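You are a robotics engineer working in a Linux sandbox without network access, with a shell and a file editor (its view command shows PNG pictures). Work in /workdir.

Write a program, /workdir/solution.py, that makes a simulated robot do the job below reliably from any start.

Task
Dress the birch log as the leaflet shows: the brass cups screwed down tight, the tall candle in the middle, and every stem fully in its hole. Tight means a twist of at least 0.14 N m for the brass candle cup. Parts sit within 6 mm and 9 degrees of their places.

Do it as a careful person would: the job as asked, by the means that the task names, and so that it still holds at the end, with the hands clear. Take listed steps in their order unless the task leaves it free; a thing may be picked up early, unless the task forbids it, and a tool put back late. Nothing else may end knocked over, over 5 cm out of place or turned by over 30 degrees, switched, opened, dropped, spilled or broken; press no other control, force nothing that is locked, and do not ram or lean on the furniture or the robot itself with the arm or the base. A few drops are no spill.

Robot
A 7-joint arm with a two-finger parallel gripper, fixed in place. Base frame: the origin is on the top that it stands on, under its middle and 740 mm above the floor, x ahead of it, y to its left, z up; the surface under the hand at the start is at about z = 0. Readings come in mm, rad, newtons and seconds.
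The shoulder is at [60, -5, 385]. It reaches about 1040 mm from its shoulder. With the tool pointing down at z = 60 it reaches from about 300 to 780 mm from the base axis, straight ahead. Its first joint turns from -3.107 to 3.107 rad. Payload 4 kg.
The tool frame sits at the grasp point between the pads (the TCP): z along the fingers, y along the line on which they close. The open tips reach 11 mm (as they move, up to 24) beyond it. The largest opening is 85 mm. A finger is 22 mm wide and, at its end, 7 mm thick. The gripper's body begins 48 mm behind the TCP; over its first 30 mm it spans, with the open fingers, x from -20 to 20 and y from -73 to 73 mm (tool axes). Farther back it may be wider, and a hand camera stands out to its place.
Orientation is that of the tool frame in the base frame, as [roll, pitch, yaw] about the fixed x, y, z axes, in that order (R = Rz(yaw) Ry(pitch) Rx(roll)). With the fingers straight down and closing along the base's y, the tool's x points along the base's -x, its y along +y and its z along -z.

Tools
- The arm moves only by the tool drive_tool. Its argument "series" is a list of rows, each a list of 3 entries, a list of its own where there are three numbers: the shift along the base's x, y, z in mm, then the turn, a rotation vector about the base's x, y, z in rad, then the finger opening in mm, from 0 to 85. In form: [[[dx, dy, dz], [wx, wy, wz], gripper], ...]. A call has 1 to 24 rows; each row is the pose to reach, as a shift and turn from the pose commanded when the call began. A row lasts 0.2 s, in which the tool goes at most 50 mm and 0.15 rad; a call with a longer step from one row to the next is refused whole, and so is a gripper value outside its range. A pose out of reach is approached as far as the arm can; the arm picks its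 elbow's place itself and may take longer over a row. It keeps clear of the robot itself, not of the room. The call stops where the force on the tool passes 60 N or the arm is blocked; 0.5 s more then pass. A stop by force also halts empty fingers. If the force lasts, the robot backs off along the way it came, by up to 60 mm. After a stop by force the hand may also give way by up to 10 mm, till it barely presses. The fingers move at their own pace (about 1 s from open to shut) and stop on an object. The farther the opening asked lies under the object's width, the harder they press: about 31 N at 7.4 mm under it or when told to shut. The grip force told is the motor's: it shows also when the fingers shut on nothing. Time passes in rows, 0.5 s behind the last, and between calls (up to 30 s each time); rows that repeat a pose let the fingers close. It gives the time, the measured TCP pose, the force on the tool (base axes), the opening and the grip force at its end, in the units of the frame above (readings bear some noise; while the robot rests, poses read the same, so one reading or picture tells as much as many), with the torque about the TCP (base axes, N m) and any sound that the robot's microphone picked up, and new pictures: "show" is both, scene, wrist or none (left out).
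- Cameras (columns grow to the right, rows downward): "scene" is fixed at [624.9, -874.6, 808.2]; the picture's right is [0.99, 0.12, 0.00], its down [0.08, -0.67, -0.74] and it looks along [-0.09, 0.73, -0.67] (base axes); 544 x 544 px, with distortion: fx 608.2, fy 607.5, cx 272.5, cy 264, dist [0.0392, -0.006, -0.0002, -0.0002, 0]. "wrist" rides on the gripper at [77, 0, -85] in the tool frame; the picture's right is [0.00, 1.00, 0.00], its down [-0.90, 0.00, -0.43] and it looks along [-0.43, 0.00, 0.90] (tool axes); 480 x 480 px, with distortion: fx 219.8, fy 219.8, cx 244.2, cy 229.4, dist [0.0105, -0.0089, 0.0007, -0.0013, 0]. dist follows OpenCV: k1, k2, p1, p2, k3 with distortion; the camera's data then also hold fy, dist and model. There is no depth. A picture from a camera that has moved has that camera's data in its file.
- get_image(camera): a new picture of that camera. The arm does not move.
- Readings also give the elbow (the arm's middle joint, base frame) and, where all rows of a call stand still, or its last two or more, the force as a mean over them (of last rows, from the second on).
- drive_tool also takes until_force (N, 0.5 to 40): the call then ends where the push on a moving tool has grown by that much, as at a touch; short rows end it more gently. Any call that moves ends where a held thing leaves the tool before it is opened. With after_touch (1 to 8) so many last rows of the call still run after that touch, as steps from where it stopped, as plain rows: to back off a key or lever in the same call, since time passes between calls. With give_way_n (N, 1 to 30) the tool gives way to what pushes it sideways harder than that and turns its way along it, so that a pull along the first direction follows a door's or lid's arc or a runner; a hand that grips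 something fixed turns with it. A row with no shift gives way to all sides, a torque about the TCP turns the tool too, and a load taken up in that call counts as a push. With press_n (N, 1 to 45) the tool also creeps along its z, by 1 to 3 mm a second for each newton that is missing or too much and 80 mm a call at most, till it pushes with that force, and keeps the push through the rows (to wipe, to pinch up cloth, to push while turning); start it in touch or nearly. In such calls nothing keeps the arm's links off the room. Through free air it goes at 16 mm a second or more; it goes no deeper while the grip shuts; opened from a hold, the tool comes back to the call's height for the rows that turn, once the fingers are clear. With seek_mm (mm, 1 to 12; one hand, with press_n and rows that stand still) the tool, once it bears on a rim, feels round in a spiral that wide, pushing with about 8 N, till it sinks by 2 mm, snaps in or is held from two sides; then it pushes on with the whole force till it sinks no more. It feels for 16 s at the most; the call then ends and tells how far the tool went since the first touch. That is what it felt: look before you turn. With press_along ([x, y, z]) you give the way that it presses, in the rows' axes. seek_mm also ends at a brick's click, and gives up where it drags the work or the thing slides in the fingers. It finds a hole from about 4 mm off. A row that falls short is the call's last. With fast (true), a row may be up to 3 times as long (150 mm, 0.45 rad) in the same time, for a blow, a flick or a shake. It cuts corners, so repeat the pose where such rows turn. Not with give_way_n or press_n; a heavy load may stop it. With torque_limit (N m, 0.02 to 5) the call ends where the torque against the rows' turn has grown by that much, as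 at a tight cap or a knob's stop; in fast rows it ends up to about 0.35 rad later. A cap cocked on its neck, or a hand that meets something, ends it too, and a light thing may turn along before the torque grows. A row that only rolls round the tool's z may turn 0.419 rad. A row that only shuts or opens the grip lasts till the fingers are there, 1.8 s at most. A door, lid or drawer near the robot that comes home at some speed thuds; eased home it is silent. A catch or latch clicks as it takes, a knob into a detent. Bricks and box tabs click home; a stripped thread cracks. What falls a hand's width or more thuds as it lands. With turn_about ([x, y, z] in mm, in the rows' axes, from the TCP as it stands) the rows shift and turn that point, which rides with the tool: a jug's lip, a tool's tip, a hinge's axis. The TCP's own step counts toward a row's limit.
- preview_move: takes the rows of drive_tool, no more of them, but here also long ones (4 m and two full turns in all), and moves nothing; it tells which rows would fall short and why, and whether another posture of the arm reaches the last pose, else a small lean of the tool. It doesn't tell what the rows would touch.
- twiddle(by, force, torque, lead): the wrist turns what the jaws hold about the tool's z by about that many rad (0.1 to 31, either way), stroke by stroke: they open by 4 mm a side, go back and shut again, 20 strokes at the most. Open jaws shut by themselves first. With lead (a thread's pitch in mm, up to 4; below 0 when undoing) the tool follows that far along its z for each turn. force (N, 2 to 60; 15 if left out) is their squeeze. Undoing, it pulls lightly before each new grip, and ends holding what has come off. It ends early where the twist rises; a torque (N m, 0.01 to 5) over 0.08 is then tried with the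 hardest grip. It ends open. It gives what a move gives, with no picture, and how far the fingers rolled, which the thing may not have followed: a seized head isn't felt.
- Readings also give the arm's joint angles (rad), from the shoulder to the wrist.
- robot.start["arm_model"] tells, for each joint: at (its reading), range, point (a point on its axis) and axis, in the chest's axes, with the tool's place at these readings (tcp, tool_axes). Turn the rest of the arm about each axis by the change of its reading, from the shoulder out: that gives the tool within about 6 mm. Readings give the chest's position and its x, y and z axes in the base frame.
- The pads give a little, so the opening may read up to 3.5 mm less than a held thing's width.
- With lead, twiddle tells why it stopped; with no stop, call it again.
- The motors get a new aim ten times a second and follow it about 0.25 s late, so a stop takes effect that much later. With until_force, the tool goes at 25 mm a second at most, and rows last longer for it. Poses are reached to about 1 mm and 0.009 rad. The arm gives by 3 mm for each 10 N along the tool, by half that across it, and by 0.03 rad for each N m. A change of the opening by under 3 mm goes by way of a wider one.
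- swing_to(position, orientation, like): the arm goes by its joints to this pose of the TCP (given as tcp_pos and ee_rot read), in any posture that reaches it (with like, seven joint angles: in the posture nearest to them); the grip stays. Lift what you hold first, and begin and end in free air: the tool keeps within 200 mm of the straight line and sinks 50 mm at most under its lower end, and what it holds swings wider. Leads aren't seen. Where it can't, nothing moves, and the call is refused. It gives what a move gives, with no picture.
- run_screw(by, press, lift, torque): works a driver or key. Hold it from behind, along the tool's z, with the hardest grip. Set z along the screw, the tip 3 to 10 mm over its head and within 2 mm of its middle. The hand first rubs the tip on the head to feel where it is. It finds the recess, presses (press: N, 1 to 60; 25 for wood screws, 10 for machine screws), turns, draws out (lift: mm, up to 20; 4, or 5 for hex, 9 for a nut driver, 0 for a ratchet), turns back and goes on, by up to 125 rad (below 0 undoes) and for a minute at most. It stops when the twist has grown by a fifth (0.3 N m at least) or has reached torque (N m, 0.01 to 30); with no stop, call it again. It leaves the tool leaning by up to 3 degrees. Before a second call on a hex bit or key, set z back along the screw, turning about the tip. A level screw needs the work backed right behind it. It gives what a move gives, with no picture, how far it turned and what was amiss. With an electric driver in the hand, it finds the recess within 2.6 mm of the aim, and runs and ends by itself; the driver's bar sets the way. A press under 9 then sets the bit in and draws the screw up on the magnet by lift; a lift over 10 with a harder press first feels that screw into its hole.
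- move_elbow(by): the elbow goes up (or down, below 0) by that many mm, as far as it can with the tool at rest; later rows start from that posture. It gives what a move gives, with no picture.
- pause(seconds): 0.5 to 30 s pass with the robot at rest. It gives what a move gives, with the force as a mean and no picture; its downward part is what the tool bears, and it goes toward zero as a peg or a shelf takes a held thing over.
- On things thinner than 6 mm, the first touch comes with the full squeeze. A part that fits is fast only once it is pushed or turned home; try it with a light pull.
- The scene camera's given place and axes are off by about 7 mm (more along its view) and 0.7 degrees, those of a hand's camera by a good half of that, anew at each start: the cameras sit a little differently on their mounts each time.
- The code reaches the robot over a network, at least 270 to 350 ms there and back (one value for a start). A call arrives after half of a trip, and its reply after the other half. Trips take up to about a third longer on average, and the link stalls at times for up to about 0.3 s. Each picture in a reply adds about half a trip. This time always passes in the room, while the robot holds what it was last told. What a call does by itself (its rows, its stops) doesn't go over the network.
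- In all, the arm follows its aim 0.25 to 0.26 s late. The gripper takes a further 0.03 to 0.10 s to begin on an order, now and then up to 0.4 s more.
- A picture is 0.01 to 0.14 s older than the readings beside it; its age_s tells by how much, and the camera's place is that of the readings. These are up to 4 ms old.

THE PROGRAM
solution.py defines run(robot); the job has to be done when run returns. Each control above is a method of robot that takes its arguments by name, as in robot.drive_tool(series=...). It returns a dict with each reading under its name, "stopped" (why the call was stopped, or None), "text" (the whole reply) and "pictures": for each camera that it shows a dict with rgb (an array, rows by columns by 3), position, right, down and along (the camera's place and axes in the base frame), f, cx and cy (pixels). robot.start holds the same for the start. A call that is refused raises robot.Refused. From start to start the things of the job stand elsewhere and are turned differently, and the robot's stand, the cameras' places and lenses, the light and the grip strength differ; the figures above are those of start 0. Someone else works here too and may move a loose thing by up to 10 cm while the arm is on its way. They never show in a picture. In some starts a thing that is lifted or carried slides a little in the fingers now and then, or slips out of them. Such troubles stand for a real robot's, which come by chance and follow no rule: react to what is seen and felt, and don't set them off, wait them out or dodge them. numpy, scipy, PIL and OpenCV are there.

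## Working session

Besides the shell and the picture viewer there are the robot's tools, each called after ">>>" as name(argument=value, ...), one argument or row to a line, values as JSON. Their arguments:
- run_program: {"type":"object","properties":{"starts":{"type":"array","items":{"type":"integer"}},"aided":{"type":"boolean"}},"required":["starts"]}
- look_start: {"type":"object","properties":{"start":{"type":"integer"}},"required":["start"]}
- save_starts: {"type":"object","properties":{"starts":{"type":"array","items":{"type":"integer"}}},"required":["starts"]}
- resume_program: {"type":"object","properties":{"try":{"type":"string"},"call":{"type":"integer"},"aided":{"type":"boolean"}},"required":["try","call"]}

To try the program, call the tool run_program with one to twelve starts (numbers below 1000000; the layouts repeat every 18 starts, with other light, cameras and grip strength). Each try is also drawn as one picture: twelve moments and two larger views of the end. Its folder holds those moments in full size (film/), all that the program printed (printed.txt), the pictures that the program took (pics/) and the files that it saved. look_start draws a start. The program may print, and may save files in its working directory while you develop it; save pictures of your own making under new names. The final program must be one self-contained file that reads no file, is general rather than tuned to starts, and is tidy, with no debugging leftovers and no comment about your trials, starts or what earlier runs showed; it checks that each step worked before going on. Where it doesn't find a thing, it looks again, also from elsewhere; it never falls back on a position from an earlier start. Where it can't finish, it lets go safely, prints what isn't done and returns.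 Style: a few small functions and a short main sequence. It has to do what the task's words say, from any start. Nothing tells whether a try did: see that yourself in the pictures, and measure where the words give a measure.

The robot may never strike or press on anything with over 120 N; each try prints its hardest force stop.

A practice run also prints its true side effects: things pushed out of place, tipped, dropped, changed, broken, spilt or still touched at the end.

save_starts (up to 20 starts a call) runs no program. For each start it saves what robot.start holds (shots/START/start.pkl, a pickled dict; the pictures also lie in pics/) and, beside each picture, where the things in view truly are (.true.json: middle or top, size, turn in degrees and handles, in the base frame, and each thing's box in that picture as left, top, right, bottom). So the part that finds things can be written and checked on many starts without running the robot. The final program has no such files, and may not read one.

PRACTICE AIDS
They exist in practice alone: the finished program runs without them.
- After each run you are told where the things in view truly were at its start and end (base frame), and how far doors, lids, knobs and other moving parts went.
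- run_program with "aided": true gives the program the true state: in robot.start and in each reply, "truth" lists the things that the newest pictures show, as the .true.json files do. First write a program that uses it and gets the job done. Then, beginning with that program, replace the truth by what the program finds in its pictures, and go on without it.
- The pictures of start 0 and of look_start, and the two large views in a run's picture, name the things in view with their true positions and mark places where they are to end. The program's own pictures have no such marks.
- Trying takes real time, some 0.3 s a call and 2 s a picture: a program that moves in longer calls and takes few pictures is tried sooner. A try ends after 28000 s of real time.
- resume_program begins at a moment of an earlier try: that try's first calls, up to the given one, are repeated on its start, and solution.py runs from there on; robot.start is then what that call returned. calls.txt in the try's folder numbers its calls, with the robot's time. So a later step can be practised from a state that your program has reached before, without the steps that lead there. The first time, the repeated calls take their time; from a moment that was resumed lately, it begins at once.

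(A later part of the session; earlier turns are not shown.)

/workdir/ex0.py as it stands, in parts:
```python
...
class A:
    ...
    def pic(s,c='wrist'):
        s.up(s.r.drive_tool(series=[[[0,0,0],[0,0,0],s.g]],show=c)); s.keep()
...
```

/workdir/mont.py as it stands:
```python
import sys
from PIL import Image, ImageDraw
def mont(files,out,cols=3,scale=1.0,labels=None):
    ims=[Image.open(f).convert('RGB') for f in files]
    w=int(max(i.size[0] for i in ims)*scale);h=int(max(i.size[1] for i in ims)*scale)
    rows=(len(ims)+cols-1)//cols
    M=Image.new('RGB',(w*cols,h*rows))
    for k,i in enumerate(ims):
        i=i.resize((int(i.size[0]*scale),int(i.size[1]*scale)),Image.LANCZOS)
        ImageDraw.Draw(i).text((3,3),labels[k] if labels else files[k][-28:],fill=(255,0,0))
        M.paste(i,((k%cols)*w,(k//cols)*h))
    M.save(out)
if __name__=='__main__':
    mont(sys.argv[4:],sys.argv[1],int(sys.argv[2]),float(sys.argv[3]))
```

>>> run_program(
  starts=[0,1,2,3,4,5,6,7,8],
  aided=true,
)

```text
start 0: the program ran to its end; ended at 30 s after 12 calls; force stops 0; side effects: none; picture: runs/007_start0/film.png
truly, at the start (base frame, mm): birch log middle [411.0, 23.0, 43.0], turned -45.0 degrees; short candle middle [311.0, 278.0, 53.0], turned -27.0 degrees; tall candle middle [262.0, 303.0, 73.0], turned -27.0 degrees; short candle middle [360.0, 252.0, 53.0], turned -27.0 degrees; pine cone middle [389.0, -121.0, 22.0], turned -133.0 degrees; berry sprig middle [617.0, -411.0, 13.0], turned -66.0 degrees; pine cone middle [588.0, -46.0, 22.0], turned 168.0 degrees; white rose middle [785.0, -402.0, 15.0], turned -65.0 degrees; pine sprig middle [523.0, -332.0, 24.0], turned 110.0 degrees; berry sprig middle [563.0, 38.0, 13.0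], turned -86.0 degrees; pine sprig middle [646.0, -48.0, 29.0], turned -167.0 degrees; pine sprig middle [265.0, -197.0, 24.0], turned -41.0 degrees; pine sprig middle [788.0, -148.0, 24.0], turned 61.0 degrees; brass candle cup middle [322.0, -73.0, 17.0], turned 141.0 degrees; brass candle cup middle [168.0, 257.0, 17.0], turned -88.0 degrees; brass candle cup middle [227.0, 377.0, 17.0], turned -111.0 degrees
truly, at the end (base frame, mm): birch log middle [411.0, 23.0, 43.0], turned -45.0 degrees; short candle middle [311.0, 278.0, 53.0], turned -27.0 degrees; tall candle middle [262.0, 303.0, 73.0], turned -27.0 degrees; short candle middle [360.0, 252.0, 53.0], turned -27.0 degrees; pine cone middle [389.0, -121.0, 22.0], turned -133.0 degrees; berry sprig middle [617.0, -411.0, 13.0], turned -66.0 degrees; pine cone middle [588.0, -46.0, 22.0], turned 168.0 degrees; white rose middle [785.0, -402.0, 15.0], turned -65.0 degrees; pine sprig middle [523.0, -332.0, 24.0], turned 110.0 degrees; berry sprig middle [563.0, 38.0, 13.0], turned -86.0 degrees; pine sprig middle [646.0, -48.0, 29.0], turned -167.0 degrees; pine sprig middle [265.0, -197.0, 24.0], turned -41.0 degrees; pine sprig middle [788.0, -148.0, 24.0], turned 61.0 degrees; brass candle cup middle [322.0, -73.0, 17.0], turned 141.0 degrees; brass candle cup middle [168.0, 257.0, 17.0], turned -88.0 degrees; brass candle cup middle [227.0, 377.0, 17.0], turned -111.0 degrees
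go err 0.7 t 1.3 p [524.4, 169.9, 340.5] F [-0.6, -0.2, 0.8] T [0.0, 0.01, -0.02] gap 85.3 0.0 q [-0.07, 0.6, -0.72, 1.4, 0.4, 1.29, 2.47] None
swing err 0.9 t 7.2 p [303.2, -402.6, 340.8] F [-0.2, 0.6, -0.3] T [-0.07, 0.03, -0.02] gap 85.3 0.0 q [-0.02, 0.24, 1.21, 2.18, -0.88, 0.38, 0.87] None
go err 1.5 t 10.8 p [470.8, -226.4, 338.8] F [0.0, -1.2, -0.7] T [0.04, 0.04, -0.03] gap 85.3 0.2 q [0.42, 0.2, 1.08, 2.19, -0.8, 0.32, 0.8] None
go err 1.3 t 13.2 p [530.2, 10.4, 340.6] F [-0.1, -0.6, -0.2] T [-0.02, 0.02, -0.01] gap 85.3 0.0 q [0.87, 0.18, 0.98, 2.18, -0.68, 0.31, 0.66] None
go err 2.6 t 15.6 p [460.2, 241.9, 339.0] F [-0.4, -0.7, 0.4] T [-0.01, 0.01, 0.0] gap 85.3 0.0 q [1.23, 0.15, 0.8, 2.19, -0.6, 0.28, 0.6] None
go err 2.7 t 18.2 p [285.5, 411.0, 342.2] F [0.5, -0.6, 0.2] T [-0.01, 0.01, 0.04] gap 85.3 0.1 q [1.58, 0.13, 0.58, 2.17, -0.36, 0.26, 0.36] None
go err 3.8 t 20.8 p [176.3, 329.6, 338.5] F [1.0, 0.3, 1.6] T [0.04, 0.07, -0.01] gap 85.3 0.2 q [1.43, 0.17, 0.23, 1.9, -0.04, 1.07, 0.06] None
go err 2.4 t 23.0 p [342.8, 208.8, 339.8] F [-0.7, -0.6, -0.4] T [0.0, 0.01, 0.03] gap 85.3 0.0 q [1.04, 0.19, 0.48, 1.9, -0.1, 1.09, 0.11] None
go err 4.2 t 25.4 p [411.1, 3.3, 341.7] F [-0.8, 0.2, -0.3] T [-0.02, -0.02, 0.01] gap 85.3 0.1 q [0.66, 0.2, 0.78, 1.91, -0.16, 1.09, 0.21] None
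go err 4.0 t 27.6 p [348.6, -191.6, 340.5] F [0.1, 0.4, -0.3] T [0.01, 0.01, -0.03] gap 85.3 0.0 q [0.26, 0.24, 1.04, 1.92, -0.23, 1.11, 0.28] None
go err 0.9 t 29.8 p [186.9, -326.0, 339.9] F [0.1, -0.8, -0.2] T [0.01, 0.0, -0.02] gap 85.3 0.1 q [-0.24, 0.3, 1.23, 1.92, -0.32, 1.13, 0.39] None
real 52.81657600402832 1797900343.5279195

start 1: the program ran to its end; ended at 33 s after 12 calls; force stops 0; side effects: none; picture: runs/007_start1/film.png
truly, at the start (base frame, mm): birch log middle [342.0, 318.0, 43.0], turned -3.0 degrees; short candle middle [-10.0, 293.0, 53.0], turned 1.0 degrees; tall candle middle [-65.0, 292.0, 73.0], turned 1.0 degrees; short candle middle [45.0, 293.0, 53.0], turned 1.0 degrees; pine cone middle [640.0, 80.0, 22.0], turned 0.0 degrees; berry sprig middle [544.0, 150.0, 13.0], turned 88.0 degrees; pine cone middle [846.0, 155.0, 22.0], turned -65.0 degrees; white rose middle [715.0, 461.0, 15.0], turned -30.0 degrees; pine sprig middle [425.0, 68.0, 24.0], turned 38.0 degrees; berry sprig middle [723.0, 108.0, 13.0], turned 97.0 degrees; pine sprig middle [358.0, 206.0, 24.0], turned 79.0 degrees; pine sprig middle [573.0, 444.0, 24.0], turned 91.0 degrees; pine sprig middle [400.0, 427.0, 24.0], turned -96.0 degrees; brass candle cup middle [207.0, 222.0, 17.0], turned -22.0 degrees; brass candle cup middle [-116.0, 416.0, 17.0], turned -65.0 degrees; brass candle cup middle [213.0, 427.0, 17.0], turned -25.0 degrees
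truly, at the end (base frame, mm): birch log middle [342.0, 318.0, 43.0], turned -3.0 degrees; short candle middle [-10.0, 293.0, 53.0], turned 1.0 degrees; tall candle middle [-65.0, 292.0, 73.0], turned 1.0 degrees; short candle middle [45.0, 293.0, 53.0], turned 1.0 degrees; pine cone middle [640.0, 80.0, 22.0], turned 0.0 degrees; berry sprig middle [544.0, 150.0, 13.0], turned 88.0 degrees; pine cone middle [846.0, 155.0, 22.0], turned -65.0 degrees; white rose middle [715.0, 461.0, 15.0], turned -30.0 degrees; pine sprig middle [425.0, 68.0, 24.0], turned 38.0 degrees; berry sprig middle [723.0, 108.0, 13.0], turned 97.0 degrees; pine sprig middle [358.0, 206.0, 24.0], turned 79.0 degrees; pine sprig middle [573.0, 444.0, 24.0], turned 91.0 degrees; pine sprig middle [400.0, 427.0, 24.0], turned -96.0 degrees; brass candle cup middle [207.0, 222.0, 17.0], turned -22.0 degrees; brass candle cup middle [-116.0, 416.0, 17.0], turned -65.0 degrees; brass candle cup middle [213.0, 427.0, 17.0], turned -25.0 degrees
go err 0.1 t 1.3 p [543.6, -3.1, 339.9] F [0.1, -0.3, -0.5] T [0.02, 0.04, 0.04] gap 85.4 0.0 q [-0.57, 0.67, -1.0, 1.44, 0.56, 1.34, 2.68] None
swing err 0.6 t 8.1 p [494.5, -178.8, 339.6] F [0.1, -0.2, -1.4] T [0.02, -0.01, 0.0] gap 85.4 0.1 q [0.61, 0.23, 1.19, 2.18, -0.88, 0.37, 0.88] None
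go err 1.3 t 11.6 p [525.9, 63.3, 341.2] F [-0.4, -0.3, -0.1] T [-0.01, 0.01, -0.04] gap 85.4 0.1 q [1.08, 0.2, 1.11, 2.18, -0.79, 0.34, 0.78] None
go err 1.5 t 14.0 p [432.8, 288.2, 339.2] F [0.0, 0.8, 0.6] T [-0.01, -0.02, -0.02] gap 85.4 0.0 q [1.47, 0.18, 0.94, 2.18, -0.66, 0.3, 0.65] None
go err 1.7 t 16.5 p [237.3, 433.8, 340.8] F [-1.4, 0.2, 0.1] T [-0.05, -0.02, -0.01] gap 85.4 0.0 q [1.81, 0.14, 0.72, 2.18, -0.5, 0.27, 0.5] None
go err 0.7 t 19.7 p [-3.3, 465.9, 340.6] F [0.2, 0.1, 0.2] T [0.03, 0.01, 0.03] gap 85.4 0.0 q [1.91, 0.13, 0.23, 2.16, -0.15, 0.24, 0.16] None
go err 1.6 t 23.7 p [-45.6, 333.9, 338.6] F [0.1, 0.0, 0.7] T [0.02, 0.02, -0.01] gap 85.4 0.1 q [1.19, 0.27, -0.84, 1.87, 0.22, 1.09, -0.24] None
go err 0.8 t 26.0 p [164.1, 333.4, 339.8] F [0.7, -0.1, -0.2] T [0.02, 0.0, -0.01] gap 85.4 0.1 q [0.78, 0.22, -0.59, 1.88, 0.14, 1.08, -0.15] None
go err 0.5 t 28.4 p [337.0, 214.4, 339.8] F [0.7, 0.5, 0.4] T [-0.01, 0.02, -0.01] gap 85.4 0.0 q [0.38, 0.19, -0.32, 1.89, 0.06, 1.07, -0.07] None
go err 1.2 t 30.8 p [409.9, 15.3, 340.0] F [-0.4, -0.7, 0.3] T [-0.02, 0.01, 0.01] gap 85.4 0.1 q [0.02, 0.18, -0.03, 1.88, 0.01, 1.08, -0.0] None
go err 1.2 t 33.0 p [354.9, -186.4, 339.7] F [-1.1, -0.4, -0.4] T [0.03, 0.0, 0.02] gap 85.4 0.1 q [-0.34, 0.17, 0.26, 1.9, -0.05, 1.07, 0.06] None
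real 53.91857981681824 1797900342.4622805

start 2: the program ran to its end; ended at 34 s after 12 calls; force stops 0; side effects: none; picture: runs/007_start2/film.png
truly, at the start (base frame, mm): birch log middle [372.0, 81.0, 43.0], turned -39.0 degrees; short candle middle [222.0, 316.0, 53.0], turned -57.0 degrees; tall candle middle [192.0, 362.0, 73.0], turned -57.0 degrees; short candle middle [252.0, 270.0, 53.0], turned -57.0 degrees; pine cone middle [305.0, -36.0, 22.0], turned 50.0 degrees; berry sprig middle [548.0, -237.0, 51.0], turned -45.0 degrees; pine cone middle [424.0, -170.0, 22.0], turned -14.0 degrees; white rose middle [551.0, -127.0, 51.0], turned -45.0 degrees; pine sprig middle [361.0, -128.0, 24.0], turned 126.0 degrees; berry sprig middle [762.0, -283.0, 13.0], turned -32.0 degrees; pine sprig middle [628.0, -21.0, 24.0], turned 112.0 degrees; pine sprig middle [779.0, 17.0, 24.0], turned 55.0 degrees; pine sprig middle [466.0, -371.0, 24.0], turned 161.0 degrees; brass candle cup middle [150.0, 190.0, 17.0], turned 47.0 degrees; brass candle cup middle [309.0, 414.0, 17.0], turned 16.0 degrees; sprig holder middle [605.0, -180.0, 16.0], turned -45.0 degrees
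truly, at the end (base frame, mm): birch log middle [372.0, 81.0, 43.0], turned -39.0 degrees; short candle middle [222.0, 316.0, 53.0], turned -57.0 degrees; tall candle middle [192.0, 362.0, 73.0], turned -57.0 degrees; short candle middle [252.0, 270.0, 53.0], turned -57.0 degrees; pine cone middle [305.0, -36.0, 22.0], turned 50.0 degrees; berry sprig middle [548.0, -237.0, 51.0], turned -45.0 degrees; pine cone middle [424.0, -170.0, 22.0], turned -14.0 degrees; white rose middle [551.0, -127.0, 51.0], turned -45.0 degrees; pine sprig middle [361.0, -128.0, 24.0], turned 126.0 degrees; berry sprig middle [762.0, -283.0, 13.0], turned -32.0 degrees; pine sprig middle [628.0, -21.0, 24.0], turned 112.0 degrees; pine sprig middle [779.0, 17.0, 24.0], turned 55.0 degrees; pine sprig middle [466.0, -371.0, 24.0], turned 161.0 degrees; brass candle cup middle [150.0, 190.0, 17.0], turned 47.0 degrees; brass candle cup middle [309.0, 414.0, 17.0], turned 16.0 degrees
go err 1.2 t 1.3 p [399.7, -367.4, 339.4] F [0.3, 0.6, 0.8] T [-0.07, 0.0, 0.01] gap 85.1 0.2 q [-0.78, 0.5, 0.08, 1.4, -0.04, 1.23, -2.28] None
swing err 0.2 t 11.5 p [278.5, -416.2, 339.8] F [0.4, -0.3, -0.2] T [-0.01, 0.0, -0.03] gap 85.1 0.1 q [-0.08, 0.24, 1.22, 2.18, -0.9, 0.38, 0.88] None
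go err 2.7 t 15.2 p [456.2, -248.7, 340.7] F [0.1, -0.1, 0.3] T [0.0, 0.01, -0.01] gap 85.1 0.0 q [0.39, 0.19, 1.11, 2.2, -0.79, 0.32, 0.8] None
go err 1.9 t 17.6 p [528.5, -20.3, 339.5] F [-0.8, -0.2, -0.1] T [-0.02, 0.0, 0.0] gap 85.1 0.1 q [0.78, 0.18, 0.97, 2.18, -0.69, 0.32, 0.69] None
go err 1.8 t 20.0 p [476.9, 217.2, 339.0] F [0.6, -0.1, 0.1] T [0.0, -0.02, 0.01] gap 85.1 0.0 q [1.18, 0.16, 0.8, 2.18, -0.57, 0.27, 0.57] None
go err 2.4 t 22.4 p [313.4, 397.7, 339.4] F [-1.4, -0.3, 0.3] T [-0.02, 0.02, 0.02] gap 85.1 0.1 q [1.54, 0.15, 0.62, 2.18, -0.49, 0.26, 0.49] None
go err 2.3 t 25.3 p [192.9, 324.4, 342.2] F [-0.3, -0.6, 0.2] T [0.04, 0.02, 0.01] gap 85.1 0.1 q [1.54, 0.18, 0.43, 1.9, -0.08, 1.09, 0.1] None
go err 2.3 t 27.7 p [353.0, 187.4, 339.5] F [0.1, 0.3, -0.2] T [0.02, -0.01, 0.01] gap 85.1 0.1 q [1.13, 0.19, 0.67, 1.91, -0.13, 1.09, 0.16] None
go err 2.4 t 29.8 p [409.4, -12.4, 338.2] F [0.5, -0.2, 0.3] T [0.03, -0.05, -0.02] gap 85.1 0.1 q [0.76, 0.24, 0.98, 1.92, -0.22, 1.1, 0.27] None
go err 0.9 t 32.0 p [338.1, -211.4, 340.5] F [-0.3, -0.1, -0.1] T [-0.01, -0.01, -0.01] gap 85.1 0.0 q [0.28, 0.29, 1.18, 1.92, -0.29, 1.12, 0.36] None
go err 2.4 t 34.2 p [168.5, -334.0, 341.0] F [-0.3, 0.4, 0.6] T [0.02, 0.03, 0.01] gap 85.1 0.1 q [-0.27, 0.35, 1.3, 1.91, -0.37, 1.17, 0.45] None
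real 45.20966863632202 1797900413.900926

start 3: the program ran to its end; ended at 31 s after 12 calls; force stops 0; side effects: none; picture: runs/007_start3/film.png
truly, at the start (base frame, mm): birch log middle [310.0, 275.0, 43.0], turned -90.0 degrees; short candle middle [409.0, 520.0, 53.0], turned -96.0 degrees; tall candle middle [415.0, 574.0, 73.0], turned -96.0 degrees; short candle middle [403.0, 465.0, 53.0], turned -96.0 degrees; pine cone middle [153.0, 200.0, 22.0], turned -104.0 degrees; berry sprig middle [207.0, 131.0, 13.0], turned 24.0 degrees; pine cone middle [507.0, -163.0, 22.0], turned -62.0 degrees; white rose middle [195.0, -242.0, 39.0], turned 179.0 degrees; pine sprig middle [287.0, -44.0, 70.0], turned -85.0 degrees; berry sprig middle [234.0, -258.0, 13.0], turned 149.0 degrees; pine sprig middle [416.0, 276.0, 24.0], turned 1.0 degrees; pine sprig middle [456.0, -29.0, 24.0], turned -12.0 degrees; pine sprig middle [365.0, -234.0, 24.0], turned 52.0 degrees; brass candle cup middle [214.0, 349.0, 17.0], turned -82.0 degrees; brass candle cup middle [244.0, 524.0, 17.0], turned 122.0 degrees; brass candle cup middle [181.0, 658.0, 17.0], turned -149.0 degrees
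truly, at the end (base frame, mm): birch log middle [310.0, 275.0, 43.0], turned -90.0 degrees; short candle middle [409.0, 520.0, 53.0], turned -96.0 degrees; tall candle middle [415.0, 574.0, 73.0], turned -96.0 degrees; short candle middle [403.0, 465.0, 53.0], turned -96.0 degrees; pine cone middle [153.0, 200.0, 22.0], turned -104.0 degrees; berry sprig middle [207.0, 131.0, 13.0], turned 24.0 degrees; pine cone middle [507.0, -163.0, 22.0], turned -62.0 degrees; white rose middle [195.0, -242.0, 39.0], turned 179.0 degrees; pine sprig middle [287.0, -44.0, 70.0], turned -85.0 degrees; berry sprig middle [234.0, -258.0, 13.0], turned 149.0 degrees; pine sprig middle [416.0, 276.0, 24.0], turned 1.0 degrees; pine sprig middle [456.0, -29.0, 24.0], turned -12.0 degrees; pine sprig middle [365.0, -234.0, 24.0], turned 52.0 degrees; brass candle cup middle [214.0, 349.0, 17.0], turned -82.0 degrees; brass candle cup middle [244.0, 524.0, 17.0], turned 122.0 degrees; brass candle cup middle [181.0, 658.0, 17.0], turned -149.0 degrees
go err 0.2 t 1.1 p [448.2, 102.7, 377.5] F [0.3, 0.6, -0.6] T [0.01, -0.03, 0.02] gap 85.4 0.1 q [-0.36, 0.37, -0.85, 1.64, 0.28, 1.26, 2.6] None
swing err 0.4 t 7.4 p [507.3, -143.8, 340.1] F [-0.1, 0.2, -1.0] T [0.01, 0.0, 0.01] gap 85.4 0.1 q [0.72, 0.24, 1.24, 2.19, -0.92, 0.38, 0.91] None
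go err 0.5 t 10.7 p [519.5, 99.0, 340.0] F [0.3, -0.1, 0.5] T [-0.04, -0.03, -0.04] gap 85.4 0.0 q [1.14, 0.2, 1.1, 2.18, -0.81, 0.34, 0.82] None
go err 1.8 t 13.1 p [407.2, 317.2, 340.6] F [0.8, -0.1, -0.6] T [0.03, -0.01, 0.0] gap 85.4 0.0 q [1.44, 0.16, 0.8, 2.17, -0.51, 0.28, 0.5] None
go err 1.7 t 15.5 p [204.5, 446.2, 339.9] F [-0.2, -0.5, -0.7] T [-0.03, 0.01, 0.03] gap 85.4 0.2 q [1.72, 0.13, 0.53, 2.18, -0.41, 0.26, 0.42] None
go err 2.4 t 19.1 p [-40.2, 461.6, 340.3] F [0.7, 0.4, 0.1] T [-0.01, 0.0, -0.01] gap 85.4 0.1 q [1.68, 0.14, -0.11, 2.15, 0.09, 0.24, -0.08] None
go err 1.9 t 22.2 p [-70.7, 323.2, 339.7] F [-0.2, 0.4, 0.2] T [0.01, 0.02, 0.01] gap 85.4 0.1 q [1.21, 0.29, -0.93, 1.87, 0.26, 1.1, -0.28] None
go err 2.6 t 24.5 p [137.2, 338.8, 339.4] F [-0.3, 1.2, 0.1] T [-0.01, 0.01, 0.0] gap 85.4 0.0 q [0.77, 0.23, -0.69, 1.88, 0.17, 1.08, -0.18] None
go err 1.4 t 26.7 p [318.7, 235.9, 341.1] F [0.2, 0.1, 0.3] T [0.06, 0.03, 0.03] gap 85.4 0.1 q [0.38, 0.2, -0.42, 1.88, 0.09, 1.09, -0.1] None
go err 0.9 t 28.9 p [406.4, 44.0, 339.6] F [0.0, -0.3, -0.1] T [-0.01, 0.0, 0.03] gap 85.4 0.1 q [0.01, 0.18, -0.13, 1.89, 0.03, 1.07, -0.02] None
go err 1.2 t 31.2 p [370.6, -162.4, 339.9] F [0.2, 0.2, -0.1] T [0.0, -0.03, 0.01] gap 85.4 0.1 q [-0.35, 0.18, 0.16, 1.89, -0.03, 1.08, 0.04] None
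real 48.38733959197998 1797900382.9346488

start 4: the program ran to its end; ended at 31 s after 12 calls; force stops 0; side effects: none; picture: runs/007_start4/film.png
truly, at the start (base frame, mm): birch log middle [310.0, 375.0, 43.0], turned -90.0 degrees; short candle middle [389.0, 643.0, 53.0], turned -104.0 degrees; tall candle middle [403.0, 696.0, 73.0], turned -104.0 degrees; short candle middle [376.0, 589.0, 53.0], turned -104.0 degrees; pine cone middle [171.0, 245.0, 22.0], turned -114.0 degrees; berry sprig middle [536.0, 59.0, 13.0], turned -170.0 degrees; pine cone middle [418.0, 177.0, 22.0], turned -39.0 degrees; white rose middle [216.0, -50.0, 42.0], turned 55.0 degrees; pine sprig middle [177.0, 117.0, 30.0], turned -58.0 degrees; berry sprig middle [459.0, 107.0, 13.0], turned -89.0 degrees; pine sprig middle [277.0, -130.0, 24.0], turned 1.0 degrees; pine sprig middle [540.0, -65.0, 24.0], turned -148.0 degrees; pine sprig middle [399.0, -93.0, 24.0], turned -14.0 degrees; brass candle cup middle [434.0, 484.0, 17.0], turned 175.0 degrees; brass candle cup middle [472.0, 671.0, 17.0], turned 101.0 degrees; brass candle cup middle [291.0, 592.0, 17.0], turned 48.0 degrees
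truly, at the end (base frame, mm): birch log middle [310.0, 375.0, 43.0], turned -90.0 degrees; short candle middle [389.0, 643.0, 53.0], turned -104.0 degrees; tall candle middle [403.0, 696.0, 73.0], turned -104.0 degrees; short candle middle [376.0, 589.0, 53.0], turned -104.0 degrees; pine cone middle [171.0, 245.0, 22.0], turned -114.0 degrees; berry sprig middle [536.0, 59.0, 13.0], turned -170.0 degrees; pine cone middle [418.0, 177.0, 22.0], turned -39.0 degrees; white rose middle [216.0, -50.0, 42.0], turned 55.0 degrees; pine sprig middle [177.0, 117.0, 30.0], turned -58.0 degrees; berry sprig middle [459.0, 107.0, 13.0], turned -89.0 degrees; pine sprig middle [277.0, -130.0, 24.0], turned 1.0 degrees; pine sprig middle [540.0, -65.0, 24.0], turned -148.0 degrees; pine sprig middle [399.0, -93.0, 24.0], turned -14.0 degrees; brass candle cup middle [434.0, 484.0, 17.0], turned 175.0 degrees; brass candle cup middle [472.0, 671.0, 17.0], turned 101.0 degrees; brass candle cup middle [291.0, 592.0, 17.0], turned 48.0 degrees
go err 1.1 t 1.1 p [479.8, 256.8, 340.7] F [-0.2, 0.3, -0.1] T [0.01, 0.01, 0.01] gap 85.3 0.0 q [0.27, 0.53, -0.45, 1.42, 0.24, 1.24, 2.4] None
swing err 0.5 t 6.5 p [464.5, -238.4, 339.8] F [0.4, 0.0, 0.1] T [-0.03, -0.01, -0.04] gap 85.3 0.0 q [0.53, 0.27, 1.3, 2.18, -0.96, 0.42, 0.95] None
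go err 1.7 t 10.0 p [530.2, -3.6, 338.5] F [1.1, 0.7, 0.3] T [0.03, 0.01, 0.01] gap 85.3 0.1 q [0.97, 0.23, 1.17, 2.19, -0.92, 0.36, 0.91] None
go err 2.6 t 12.4 p [470.0, 231.4, 342.5] F [0.5, -0.6, 0.4] T [-0.01, 0.01, 0.0] gap 85.3 0.1 q [1.45, 0.2, 1.1, 2.17, -0.73, 0.34, 0.72] None
go err 1.8 t 14.8 p [299.4, 403.3, 339.3] F [-0.6, -0.2, 0.7] T [0.0, -0.02, 0.02] gap 85.3 0.0 q [1.7, 0.15, 0.77, 2.19, -0.58, 0.27, 0.58] None
go err 3.4 t 17.6 p [61.0, 470.4, 340.4] F [-1.0, 0.0, 0.9] T [0.0, 0.03, 0.0] gap 85.3 0.0 q [2.0, 0.14, 0.49, 2.17, -0.32, 0.26, 0.3] None
go err 1.5 t 21.4 p [3.9, 345.3, 340.2] F [-0.4, 0.3, 0.1] T [0.01, 0.0, 0.04] gap 85.3 0.0 q [1.29, 0.21, -0.52, 1.88, 0.12, 1.08, -0.13] None
go err 2.3 t 23.7 p [212.6, 315.9, 338.5] F [0.8, 0.3, 0.8] T [0.02, -0.02, 0.0] gap 85.3 0.0 q [0.9, 0.19, -0.26, 1.88, 0.05, 1.07, -0.05] None
go err 1.8 t 25.9 p [363.8, 170.9, 340.9] F [0.0, -0.6, -0.7] T [0.01, 0.02, -0.02] gap 85.3 0.0 q [0.52, 0.17, 0.02, 1.9, -0.0, 1.08, 0.01] None
go err 1.5 t 28.3 p [407.1, -34.5, 339.9] F [0.6, -1.4, -0.3] T [0.0, -0.04, 0.02] gap 85.3 0.0 q [0.15, 0.17, 0.29, 1.91, -0.05, 1.07, 0.08] None
go err 1.6 t 30.5 p [326.2, -226.4, 341.2] F [0.0, -0.5, -0.4] T [-0.02, 0.01, -0.03] gap 85.3 0.0 q [-0.18, 0.19, 0.62, 1.9, -0.12, 1.09, 0.14] None
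real 48.99962663650513 1797900381.4350955

start 5: the program ran to its end; ended at 30 s after 12 calls; force stops 0; side effects: none; picture: runs/007_start5/film.png
truly, at the start (base frame, mm): birch log middle [371.0, 58.0, 43.0], turned -48.0 degrees; short candle middle [219.0, 295.0, 53.0], turned -34.0 degrees; tall candle middle [173.0, 326.0, 73.0], turned -34.0 degrees; short candle middle [265.0, 265.0, 53.0], turned -34.0 degrees; pine cone middle [698.0, -352.0, 22.0], turned -145.0 degrees; berry sprig middle [227.0, -102.0, 14.0], turned -148.0 degrees; pine cone middle [621.0, -10.0, 22.0], turned 116.0 degrees; white rose middle [551.0, -127.0, 51.0], turned -45.0 degrees; pine sprig middle [604.0, -181.0, 70.0], turned -45.0 degrees; berry sprig middle [856.0, -93.0, 13.0], turned -152.0 degrees; pine sprig middle [515.0, 80.0, 24.0], turned -140.0 degrees; pine sprig middle [673.0, -61.0, 30.0], turned 166.0 degrees; pine sprig middle [400.0, -300.0, 24.0], turned -169.0 degrees; brass candle cup middle [359.0, 411.0, 17.0], turned -94.0 degrees; brass candle cup middle [126.0, 378.0, 17.0], turned 80.0 degrees; brass candle cup middle [227.0, 434.0, 17.0], turned 63.0 degrees
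truly, at the end (base frame, mm): birch log middle [371.0, 58.0, 43.0], turned -48.0 degrees; short candle middle [219.0, 295.0, 53.0], turned -34.0 degrees; tall candle middle [173.0, 326.0, 73.0], turned -34.0 degrees; short candle middle [265.0, 265.0, 53.0], turned -34.0 degrees; pine cone middle [698.0, -352.0, 22.0], turned -145.0 degrees; berry sprig middle [227.0, -102.0, 14.0], turned -148.0 degrees; pine cone middle [621.0, -10.0, 22.0], turned 116.0 degrees; white rose middle [551.0, -127.0, 51.0], turned -45.0 degrees; pine sprig middle [604.0, -181.0, 70.0], turned -45.0 degrees; berry sprig middle [856.0, -93.0, 13.0], turned -152.0 degrees; pine sprig middle [515.0, 80.0, 24.0], turned -140.0 degrees; pine sprig middle [673.0, -61.0, 30.0], turned 166.0 degrees; pine sprig middle [400.0, -300.0, 24.0], turned -169.0 degrees; brass candle cup middle [359.0, 411.0, 17.0], turned -94.0 degrees; brass candle cup middle [126.0, 378.0, 17.0], turned 80.0 degrees; brass candle cup middle [227.0, 434.0, 17.0], turned 63.0 degrees
go err 0.2 t 1.1 p [376.7, 302.4, 340.0] F [-0.1, -0.2, -0.1] T [0.01, 0.01, -0.02] gap 85.2 0.1 q [0.67, 0.37, -0.12, 1.62, 0.05, 1.15, 2.34] None
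swing err 0.7 t 6.1 p [358.0, -362.8, 340.5] F [-0.1, 0.6, -0.6] T [-0.01, -0.01, -0.01] gap 85.2 0.1 q [0.18, 0.27, 1.3, 2.19, -0.97, 0.42, 0.96] None
go err 0.8 t 9.7 p [500.4, -165.3, 339.4] F [-0.7, -0.3, -0.2] T [0.01, 0.0, 0.01] gap 85.2 0.1 q [0.63, 0.23, 1.18, 2.19, -0.88, 0.36, 0.87] None
go err 1.0 t 12.1 p [523.1, 77.0, 339.3] F [-0.9, 0.0, -0.8] T [-0.02, -0.01, -0.01] gap 85.2 0.0 q [1.09, 0.2, 1.09, 2.18, -0.78, 0.34, 0.77] None
go err 1.5 t 14.5 p [423.5, 297.0, 340.7] F [-0.4, -0.2, 0.5] T [0.02, 0.06, -0.01] gap 85.2 0.1 q [1.5, 0.17, 0.94, 2.18, -0.66, 0.3, 0.66] None
go err 1.7 t 17.5 p [224.1, 440.8, 340.7] F [0.5, -0.3, 0.1] T [-0.01, 0.0, -0.02] gap 85.2 0.0 q [1.64, 0.13, 0.49, 2.17, -0.35, 0.25, 0.34] None
go err 1.5 t 20.3 p [124.9, 343.0, 339.0] F [-0.1, -0.6, -0.4] T [-0.04, 0.0, 0.05] gap 85.2 0.0 q [1.43, 0.17, 0.05, 1.9, -0.01, 1.06, 0.02] None
go err 0.9 t 22.7 p [310.8, 244.3, 340.0] F [1.1, -0.5, 0.0] T [0.01, 0.01, 0.01] gap 85.2 0.0 q [1.03, 0.18, 0.31, 1.89, -0.06, 1.09, 0.08] None
go err 1.8 t 25.0 p [404.0, 58.3, 339.9] F [0.2, 0.0, -0.7] T [0.01, 0.02, 0.0] gap 85.2 0.0 q [0.69, 0.18, 0.62, 1.91, -0.12, 1.08, 0.15] None
go err 1.3 t 27.2 p [376.4, -150.4, 340.6] F [-0.5, -0.4, 0.4] T [-0.03, -0.02, -0.04] gap 85.2 0.1 q [0.3, 0.22, 0.9, 1.91, -0.2, 1.1, 0.24] None
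go err 1.8 t 29.6 p [231.2, -306.4, 340.9] F [-0.8, 0.1, -0.6] T [-0.03, 0.01, 0.02] gap 85.2 0.0 q [-0.18, 0.27, 1.11, 1.91, -0.27, 1.12, 0.33] None
real 52.90229821205139 1797900343.5086582

start 6: the program ran to its end; ended at 32 s after 12 calls; force stops 0; side effects: none; picture: runs/007_start6/film.png
truly, at the start (base frame, mm): birch log middle [373.0, 258.0, 43.0], turned -1.0 degrees; short candle middle [-15.0, 287.0, 53.0], turned -17.0 degrees; tall candle middle [-68.0, 303.0, 73.0], turned -17.0 degrees; short candle middle [37.0, 270.0, 53.0], turned -17.0 degrees; pine cone middle [435.0, 47.0, 22.0], turned -178.0 degrees; berry sprig middle [357.0, 94.0, 13.0], turned 34.0 degrees; pine cone middle [717.0, -2.0, 22.0], turned 77.0 degrees; white rose middle [520.0, 75.0, 15.0], turned -37.0 degrees; pine sprig middle [619.0, 127.0, 30.0], turned -48.0 degrees; berry sprig middle [595.0, 499.0, 14.0], turned 20.0 degrees; pine sprig middle [467.0, 372.0, 23.0], turned 166.0 degrees; pine sprig middle [852.0, 174.0, 24.0], turned -50.0 degrees; pine sprig middle [711.0, 451.0, 24.0], turned 11.0 degrees; brass candle cup middle [198.0, 74.0, 17.0], turned -9.0 degrees; brass candle cup middle [121.0, 294.0, 17.0], turned -26.0 degrees; brass candle cup middle [277.0, 120.0, 17.0], turned 93.0 degrees
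truly, at the end (base frame, mm): birch log middle [373.0, 258.0, 43.0], turned -1.0 degrees; short candle middle [-15.0, 287.0, 53.0], turned -17.0 degrees; tall candle middle [-68.0, 303.0, 73.0], turned -17.0 degrees; short candle middle [37.0, 270.0, 53.0], turned -17.0 degrees; pine cone middle [435.0, 47.0, 22.0], turned -178.0 degrees; berry sprig middle [357.0, 94.0, 13.0], turned 34.0 degrees; pine cone middle [717.0, -2.0, 22.0], turned 77.0 degrees; white rose middle [520.0, 75.0, 15.0], turned -37.0 degrees; pine sprig middle [619.0, 127.0, 30.0], turned -48.0 degrees; berry sprig middle [595.0, 499.0, 14.0], turned 20.0 degrees; pine sprig middle [467.0, 372.0, 23.0], turned 166.0 degrees; pine sprig middle [852.0, 174.0, 24.0], turned -50.0 degrees; pine sprig middle [711.0, 451.0, 24.0], turned 11.0 degrees; brass candle cup middle [198.0, 74.0, 17.0], turned -9.0 degrees; brass candle cup middle [121.0, 294.0, 17.0], turned -26.0 degrees; brass candle cup middle [277.0, 120.0, 17.0], turned 93.0 degrees
go err 0.5 t 1.3 p [195.1, 452.6, 339.9] F [0.0, -0.5, -0.6] T [-0.01, 0.01, -0.01] gap 85.3 0.1 q [1.18, 0.45, -0.16, 1.5, 0.07, 1.19, 1.8] None
swing err 0.3 t 5.8 p [519.6, -97.6, 340.3] F [0.2, -0.5, -0.5] T [0.01, -0.01, 0.01] gap 85.3 0.0 q [0.81, 0.24, 1.23, 2.18, -0.89, 0.38, 0.88] None
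go err 0.4 t 9.3 p [506.8, 145.0, 339.7] F [-0.4, 0.3, 0.4] T [0.03, -0.03, 0.0] gap 85.3 0.1 q [1.24, 0.2, 1.09, 2.19, -0.81, 0.34, 0.81] None
go err 1.1 t 11.8 p [374.8, 348.4, 340.6] F [0.4, 0.2, -0.3] T [0.03, 0.02, -0.02] gap 85.3 0.0 q [1.68, 0.18, 0.97, 2.18, -0.66, 0.3, 0.66] None
go err 2.2 t 14.7 p [156.4, 461.3, 339.3] F [-0.8, -0.4, 0.5] T [0.02, -0.02, -0.03] gap 85.3 0.2 q [1.9, 0.15, 0.61, 2.18, -0.47, 0.25, 0.47] None
go err 0.8 t 19.5 p [-84.8, 446.4, 339.8] F [0.1, -0.6, 0.4] T [0.0, -0.01, 0.01] gap 85.3 0.1 q [1.32, 0.18, -0.65, 2.14, 0.52, 0.27, -0.5] None
go err 1.4 t 21.8 p [-103.2, 309.1, 340.8] F [-0.1, 0.1, -1.0] T [0.0, 0.02, -0.01] gap 85.3 0.0 q [1.19, 0.36, -1.13, 1.87, 0.36, 1.14, -0.39] None
go err 0.4 t 24.0 p [102.6, 347.0, 339.8] F [0.4, -0.4, 0.8] T [0.04, -0.03, 0.01] gap 85.3 0.0 q [0.68, 0.3, -0.96, 1.87, 0.28, 1.11, -0.3] None
go err 0.4 t 26.4 p [294.0, 260.2, 340.3] F [-0.4, 0.4, 0.2] T [-0.02, -0.01, 0.0] gap 85.3 0.1 q [0.24, 0.25, -0.72, 1.87, 0.18, 1.09, -0.2] None
go err 1.6 t 28.8 p [400.2, 77.9, 338.9] F [-0.3, 0.3, 0.1] T [-0.04, -0.02, -0.01] gap 85.3 0.0 q [-0.15, 0.21, -0.44, 1.88, 0.1, 1.08, -0.1] None
go err 0.8 t 31.2 p [385.0, -131.1, 340.7] F [-0.3, -0.2, -0.1] T [-0.01, 0.02, -0.02] gap 85.3 0.0 q [-0.56, 0.18, -0.21, 1.88, 0.04, 1.08, -0.04] None
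real 50.209012508392334 1797900379.8168163

start 7: the program ran to its end; ended at 30 s after 12 calls; force stops 0; side effects: none; picture: runs/007_start7/film.png
truly, at the start (base frame, mm): birch log middle [320.0, 224.0, 43.0], turned -6.0 degrees; short candle middle [-5.0, 297.0, 53.0], turned 28.0 degrees; tall candle middle [-54.0, 272.0, 73.0], turned 28.0 degrees; short candle middle [43.0, 323.0, 53.0], turned 28.0 degrees; pine cone middle [841.0, 428.0, 22.0], turned 60.0 degrees; berry sprig middle [836.0, 81.0, 14.0], turned -113.0 degrees; pine cone middle [662.0, 89.0, 22.0], turned 8.0 degrees; white rose middle [744.0, -43.0, 15.0], turned -6.0 degrees; pine sprig middle [527.0, 392.0, 23.0], turned -85.0 degrees; berry sprig middle [683.0, 442.0, 13.0], turned 56.0 degrees; pine sprig middle [500.0, -36.0, 24.0], turned 142.0 degrees; pine sprig middle [577.0, 171.0, 70.0], turned 146.0 degrees; pine sprig middle [449.0, 329.0, 24.0], turned 71.0 degrees; brass candle cup middle [391.0, 96.0, 17.0], turned 9.0 degrees; brass candle cup middle [8.0, 491.0, 17.0], turned 0.0 degrees; brass candle cup middle [316.0, 373.0, 17.0], turned 160.0 degrees
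truly, at the end (base frame, mm): birch log middle [320.0, 224.0, 43.0], turned -6.0 degrees; short candle middle [-5.0, 297.0, 53.0], turned 28.0 degrees; tall candle middle [-54.0, 272.0, 73.0], turned 28.0 degrees; short candle middle [43.0, 323.0, 53.0], turned 28.0 degrees; pine cone middle [841.0, 428.0, 22.0], turned 60.0 degrees; berry sprig middle [836.0, 81.0, 14.0], turned -113.0 degrees; pine cone middle [662.0, 89.0, 22.0], turned 8.0 degrees; white rose middle [744.0, -43.0, 15.0], turned -6.0 degrees; pine sprig middle [527.0, 392.0, 23.0], turned -85.0 degrees; berry sprig middle [683.0, 442.0, 13.0], turned 56.0 degrees; pine sprig middle [500.0, -36.0, 24.0], turned 142.0 degrees; pine sprig middle [577.0, 171.0, 70.0], turned 146.0 degrees; pine sprig middle [449.0, 329.0, 24.0], turned 71.0 degrees; brass candle cup middle [391.0, 96.0, 17.0], turned 9.0 degrees; brass candle cup middle [8.0, 491.0, 17.0], turned 0.0 degrees; brass candle cup middle [316.0, 373.0, 17.0], turned 160.0 degrees
go err 0.2 t 1.1 p [262.2, 377.5, 343.2] F [-0.1, -0.2, 0.1] T [0.05, 0.01, -0.02] gap 85.3 0.0 q [1.02, 0.35, -0.07, 1.65, 0.03, 1.15, 2.04] None
swing err 0.5 t 5.5 p [507.2, -143.2, 339.7] F [-0.4, -0.2, -0.7] T [-0.03, 0.0, -0.03] gap 85.3 0.1 q [0.71, 0.24, 1.23, 2.18, -0.91, 0.39, 0.9] None
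go err 1.1 t 8.8 p [518.4, 99.1, 340.2] F [-0.5, 0.0, -0.1] T [0.03, -0.01, 0.02] gap 85.3 0.1 q [1.16, 0.2, 1.12, 2.19, -0.8, 0.34, 0.8] None
go err 1.1 t 11.2 p [408.8, 315.8, 340.7] F [0.3, 0.1, 0.9] T [0.02, 0.0, 0.0] gap 85.3 0.1 q [1.56, 0.18, 0.96, 2.18, -0.68, 0.31, 0.68] None
go err 1.3 t 13.6 p [203.1, 448.7, 339.3] F [1.0, 0.9, -0.2] T [-0.01, 0.0, 0.01] gap 85.3 0.1 q [1.95, 0.16, 0.8, 2.18, -0.59, 0.27, 0.59] None
go err 0.9 t 17.5 p [-39.6, 459.8, 340.7] F [0.7, 1.2, 0.4] T [-0.03, 0.02, 0.03] gap 85.3 0.1 q [1.66, 0.14, -0.15, 2.15, 0.15, 0.24, -0.15] None
go err 1.0 t 20.6 p [-73.3, 323.6, 340.5] F [-0.4, -0.8, 1.0] T [0.03, 0.04, 0.0] gap 85.3 0.0 q [1.2, 0.3, -0.95, 1.87, 0.27, 1.11, -0.29] None
go err 2.0 t 22.7 p [138.8, 341.2, 338.8] F [0.0, -0.4, -0.4] T [-0.03, -0.01, 0.01] gap 85.3 0.1 q [0.75, 0.25, -0.71, 1.87, 0.17, 1.09, -0.18] None
go err 1.7 t 24.9 p [319.6, 233.8, 339.3] F [0.0, 0.4, 0.5] T [0.03, -0.01, 0.0] gap 85.3 0.1 q [0.36, 0.2, -0.44, 1.88, 0.11, 1.08, -0.11] None
go err 1.5 t 27.1 p [406.0, 44.6, 340.7] F [0.2, -0.1, -0.6] T [-0.03, 0.0, -0.04] gap 85.3 0.1 q [-0.01, 0.18, -0.16, 1.89, 0.03, 1.08, -0.03] None
go err 0.9 t 29.4 p [369.2, -162.6, 339.4] F [-0.6, -0.1, 0.0] T [0.04, 0.01, -0.04] gap 85.3 0.0 q [-0.36, 0.17, 0.14, 1.9, -0.02, 1.08, 0.03] None
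real 52.456443071365356 1797900382.6795907

start 8: the program ran to its end; ended at 34 s after 12 calls; force stops 0; side effects: none; picture: runs/007_start8/film.png
truly, at the start (base frame, mm): birch log middle [275.0, 310.0, 43.0], turned 0.0 degrees; short candle middle [-5.0, 397.0, 53.0], turned 5.0 degrees; tall candle middle [-60.0, 393.0, 73.0], turned 5.0 degrees; short candle middle [50.0, 402.0, 53.0], turned 5.0 degrees; pine cone middle [576.0, 52.0, 22.0], turned -81.0 degrees; berry sprig middle [810.0, 245.0, 13.0], turned 100.0 degrees; pine cone middle [491.0, 431.0, 16.0], turned 89.0 degrees; white rose middle [727.0, 517.0, 15.0], turned -60.0 degrees; pine sprig middle [414.0, 137.0, 24.0], turned 152.0 degrees; berry sprig middle [593.0, 459.0, 14.0], turned 120.0 degrees; pine sprig middle [426.0, 421.0, 23.0], turned -66.0 degrees; pine sprig middle [351.0, 425.0, 23.0], turned 157.0 degrees; pine sprig middle [548.0, 178.0, 31.0], turned 26.0 degrees; brass candle cup middle [-132.0, 395.0, 17.0], turned -53.0 degrees; brass candle cup middle [-21.0, 503.0, 17.0], turned -11.0 degrees; brass candle cup middle [289.0, 145.0, 17.0], turned -90.0 degrees
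truly, at the end (base frame, mm): birch log middle [275.0, 310.0, 43.0], turned 0.0 degrees; short candle middle [-5.0, 397.0, 53.0], turned 5.0 degrees; tall candle middle [-60.0, 393.0, 73.0], turned 5.0 degrees; short candle middle [50.0, 402.0, 53.0], turned 5.0 degrees; pine cone middle [576.0, 52.0, 22.0], turned -81.0 degrees; berry sprig middle [810.0, 245.0, 13.0], turned 100.0 degrees; pine cone middle [491.0, 431.0, 16.0], turned 89.0 degrees; white rose middle [727.0, 517.0, 15.0], turned -60.0 degrees; pine sprig middle [414.0, 137.0, 24.0], turned 152.0 degrees; berry sprig middle [593.0, 459.0, 14.0], turned 120.0 degrees; pine sprig middle [426.0, 421.0, 23.0], turned -66.0 degrees; pine sprig middle [351.0, 425.0, 23.0], turned 157.0 degrees; pine sprig middle [548.0, 178.0, 31.0], turned 26.0 degrees; brass candle cup middle [-132.0, 395.0, 17.0], turned -53.0 degrees; brass candle cup middle [-21.0, 503.0, 17.0], turned -11.0 degrees; brass candle cup middle [289.0, 145.0, 17.0], turned -90.0 degrees
go err 0.9 t 1.1 p [520.0, 122.2, 340.2] F [-0.1, -0.8, -0.1] T [-0.02, -0.02, 0.04] gap 85.4 0.0 q [-0.26, 0.6, -0.88, 1.47, 0.47, 1.29, 2.48] None
swing err 0.7 t 7.5 p [523.5, -76.9, 340.2] F [0.2, -0.6, -0.3] T [0.02, -0.01, -0.02] gap 85.4 0.1 q [0.84, 0.24, 1.22, 2.18, -0.9, 0.38, 0.89] None
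go err 0.8 t 11.1 p [500.0, 164.1, 339.5] F [0.4, 0.1, 0.6] T [0.01, 0.02, 0.0] gap 85.4 0.1 q [1.3, 0.21, 1.12, 2.19, -0.83, 0.34, 0.82] None
go err 0.4 t 13.5 p [359.0, 362.3, 340.1] F [0.1, 0.8, -1.1] T [0.01, 0.01, -0.01] gap 85.4 0.0 q [1.74, 0.18, 1.0, 2.18, -0.68, 0.31, 0.68] None
go err 1.5 t 16.4 p [138.4, 462.7, 339.2] F [0.2, 0.1, -0.4] T [0.01, 0.01, 0.05] gap 85.4 0.1 q [1.94, 0.14, 0.62, 2.18, -0.45, 0.26, 0.46] None
go err 2.5 t 21.6 p [-105.2, 441.1, 342.3] F [0.0, 0.6, -0.1] T [0.02, 0.0, 0.04] gap 85.4 0.1 q [1.2, 0.22, -0.84, 2.13, 0.7, 0.31, -0.67] None
go err 1.9 t 23.9 p [-118.5, 301.1, 338.3] F [0.4, 0.0, -0.3] T [-0.01, -0.01, 0.0] gap 85.4 0.0 q [1.2, 0.41, -1.23, 1.87, 0.43, 1.15, -0.47] None
go err 1.8 t 26.3 p [88.6, 350.1, 340.8] F [0.0, -0.6, 1.0] T [-0.03, -0.02, 0.04] gap 85.4 0.0 q [0.64, 0.37, -1.12, 1.86, 0.36, 1.14, -0.39] None
go err 0.7 t 28.6 p [282.7, 270.5, 339.4] F [-0.6, -0.1, -0.2] T [-0.01, -0.04, 0.01] gap 85.4 0.0 q [0.13, 0.3, -0.94, 1.87, 0.28, 1.1, -0.3] None
go err 1.9 t 31.0 p [396.4, 91.9, 340.4] F [0.6, -0.6, -0.1] T [0.0, -0.06, 0.0] gap 85.4 0.2 q [-0.3, 0.24, -0.69, 1.88, 0.17, 1.09, -0.18] None
go err 1.7 t 33.5 p [390.8, -115.9, 338.8] F [0.1, -0.4, -0.1] T [0.01, 0.03, 0.0] gap 85.4 0.0 q [-0.72, 0.21, -0.46, 1.87, 0.11, 1.08, -0.11] None
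real 55.916757583618164 1797900343.6288254
```

```bash
cd /workdir; grep real runs/*/printed.txt | tail -9; uptime; tail -12 runs/007_start0/printed.txt | cut -c1-190
```

```text
runs/007_start0/printed.txt:real 52.81657600402832 1797900343.5279195
runs/007_start1/printed.txt:real 53.91857981681824 1797900342.4622805
runs/007_start2/printed.txt:real 45.20966863632202 1797900413.900926
runs/007_start3/printed.txt:real 48.38733959197998 1797900382.9346488
runs/007_start4/printed.txt:real 48.99962663650513 1797900381.4350955
runs/007_start5/printed.txt:real 52.90229821205139 1797900343.5086582
runs/007_start6/printed.txt:real 50.209012508392334 1797900379.8168163
runs/007_start7/printed.txt:real 52.456443071365356 1797900382.6795907
runs/007_start8/printed.txt:real 55.916757583618164 1797900343.6288254
 00:47:49 up 28 min,  0 users,  load average: 0.27, 0.14, 0.05
go err 0.7 t 1.3 p [524.4, 169.9, 340.5] F [-0.6, -0.2, 0.8] T [0.0, 0.01, -0.02] gap 85.3 0.0 q [-0.07, 0.6, -0.72, 1.4, 0.4, 1.29, 2.47] None
swing err 0.9 t 7.2 p [303.2, -402.6, 340.8] F [-0.2, 0.6, -0.3] T [-0.07, 0.03, -0.02] gap 85.3 0.0 q [-0.02, 0.24, 1.21, 2.18, -0.88, 0.38, 0.87] None
go err 1.5 t 10.8 p [470.8, -226.4, 338.8] F [0.0, -1.2, -0.7] T [0.04, 0.04, -0.03] gap 85.3 0.2 q [0.42, 0.2, 1.08, 2.19, -0.8, 0.32, 0.8] None
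go err 1.3 t 13.2 p [530.2, 10.4, 340.6] F [-0.1, -0.6, -0.2] T [-0.02, 0.02, -0.01] gap 85.3 0.0 q [0.87, 0.18, 0.98, 2.18, -0.68, 0.31, 0.66] None
go err 2.6 t 15.6 p [460.2, 241.9, 339.0] F [-0.4, -0.7, 0.4] T [-0.01, 0.01, 0.0] gap 85.3 0.0 q [1.23, 0.15, 0.8, 2.19, -0.6, 0.28, 0.6] None
go err 2.7 t 18.2 p [285.5, 411.0, 342.2] F [0.5, -0.6, 0.2] T [-0.01, 0.01, 0.04] gap 85.3 0.1 q [1.58, 0.13, 0.58, 2.17, -0.36, 0.26, 0.36] None
go err 3.8 t 20.8 p [176.3, 329.6, 338.5] F [1.0, 0.3, 1.6] T [0.04, 0.07, -0.01] gap 85.3 0.2 q [1.43, 0.17, 0.23, 1.9, -0.04, 1.07, 0.06] None
go err 2.4 t 23.0 p [342.8, 208.8, 339.8] F [-0.7, -0.6, -0.4] T [0.0, 0.01, 0.03] gap 85.3 0.0 q [1.04, 0.19, 0.48, 1.9, -0.1, 1.09, 0.11] None
go err 4.2 t 25.4 p [411.1, 3.3, 341.7] F [-0.8, 0.2, -0.3] T [-0.02, -0.02, 0.01] gap 85.3 0.1 q [0.66, 0.2, 0.78, 1.91, -0.16, 1.09, 0.21] None
go err 4.0 t 27.6 p [348.6, -191.6, 340.5] F [0.1, 0.4, -0.3] T [0.01, 0.01, -0.03] gap 85.3 0.0 q [0.26, 0.24, 1.04, 1.92, -0.23, 1.11, 0.28] None
go err 0.9 t 29.8 p [186.9, -326.0, 339.9] F [0.1, -0.8, -0.2] T [0.01, 0.0, -0.02] gap 85.3 0.1 q [-0.24, 0.3, 1.23, 1.92, -0.32, 1.13, 0.39] None
real 52.81657600402832 1797900343.5279195
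```

```bash
cd /workdir
python3 mont.py v/a.png 4 0.85 runs/007_start1/pics/003_wrist.png $(ls runs/007_start2/pics/*wrist.png | sed -n 3p) $(ls runs/007_start3/pics/*wrist.png | sed -n '2p;11p') $(ls runs/007_start4/pics/*wrist.png | sed -n '4p;10p') $(ls runs/007_start5/pics/*wrist.png | sed -n '3p') $(ls runs/007_start6/pics/*wrist.png | sed -n '5p') $(ls runs/007_start7/pics/*wrist.png | sed -n '3p;8p') $(ls runs/007_start8/pics/*wrist.png | sed -n '3p;5p') 2>&1 | tail -1; ls runs/007_start1/pics | head -30 | tr '\n' ' '
```

```text
FileNotFoundError: [Errno 2] No such file or directory: 'runs/007_start1/pics/003_wrist.png'
000_scene.json 000_scene.png 000_wrist.json 000_wrist.png 004_wrist.json 004_wrist.png 005_wrist.json 005_wrist.png 006_wrist.json 006_wrist.png 008_wrist.json 008_wrist.png 009_wrist.json 009_wrist.png 011_wrist.json 011_wrist.png 012_wrist.json 012_wrist.png 014_wrist.json 014_wrist.png 015_wrist.json 015_wrist.png 016_wrist.json 016_wrist.png 
```

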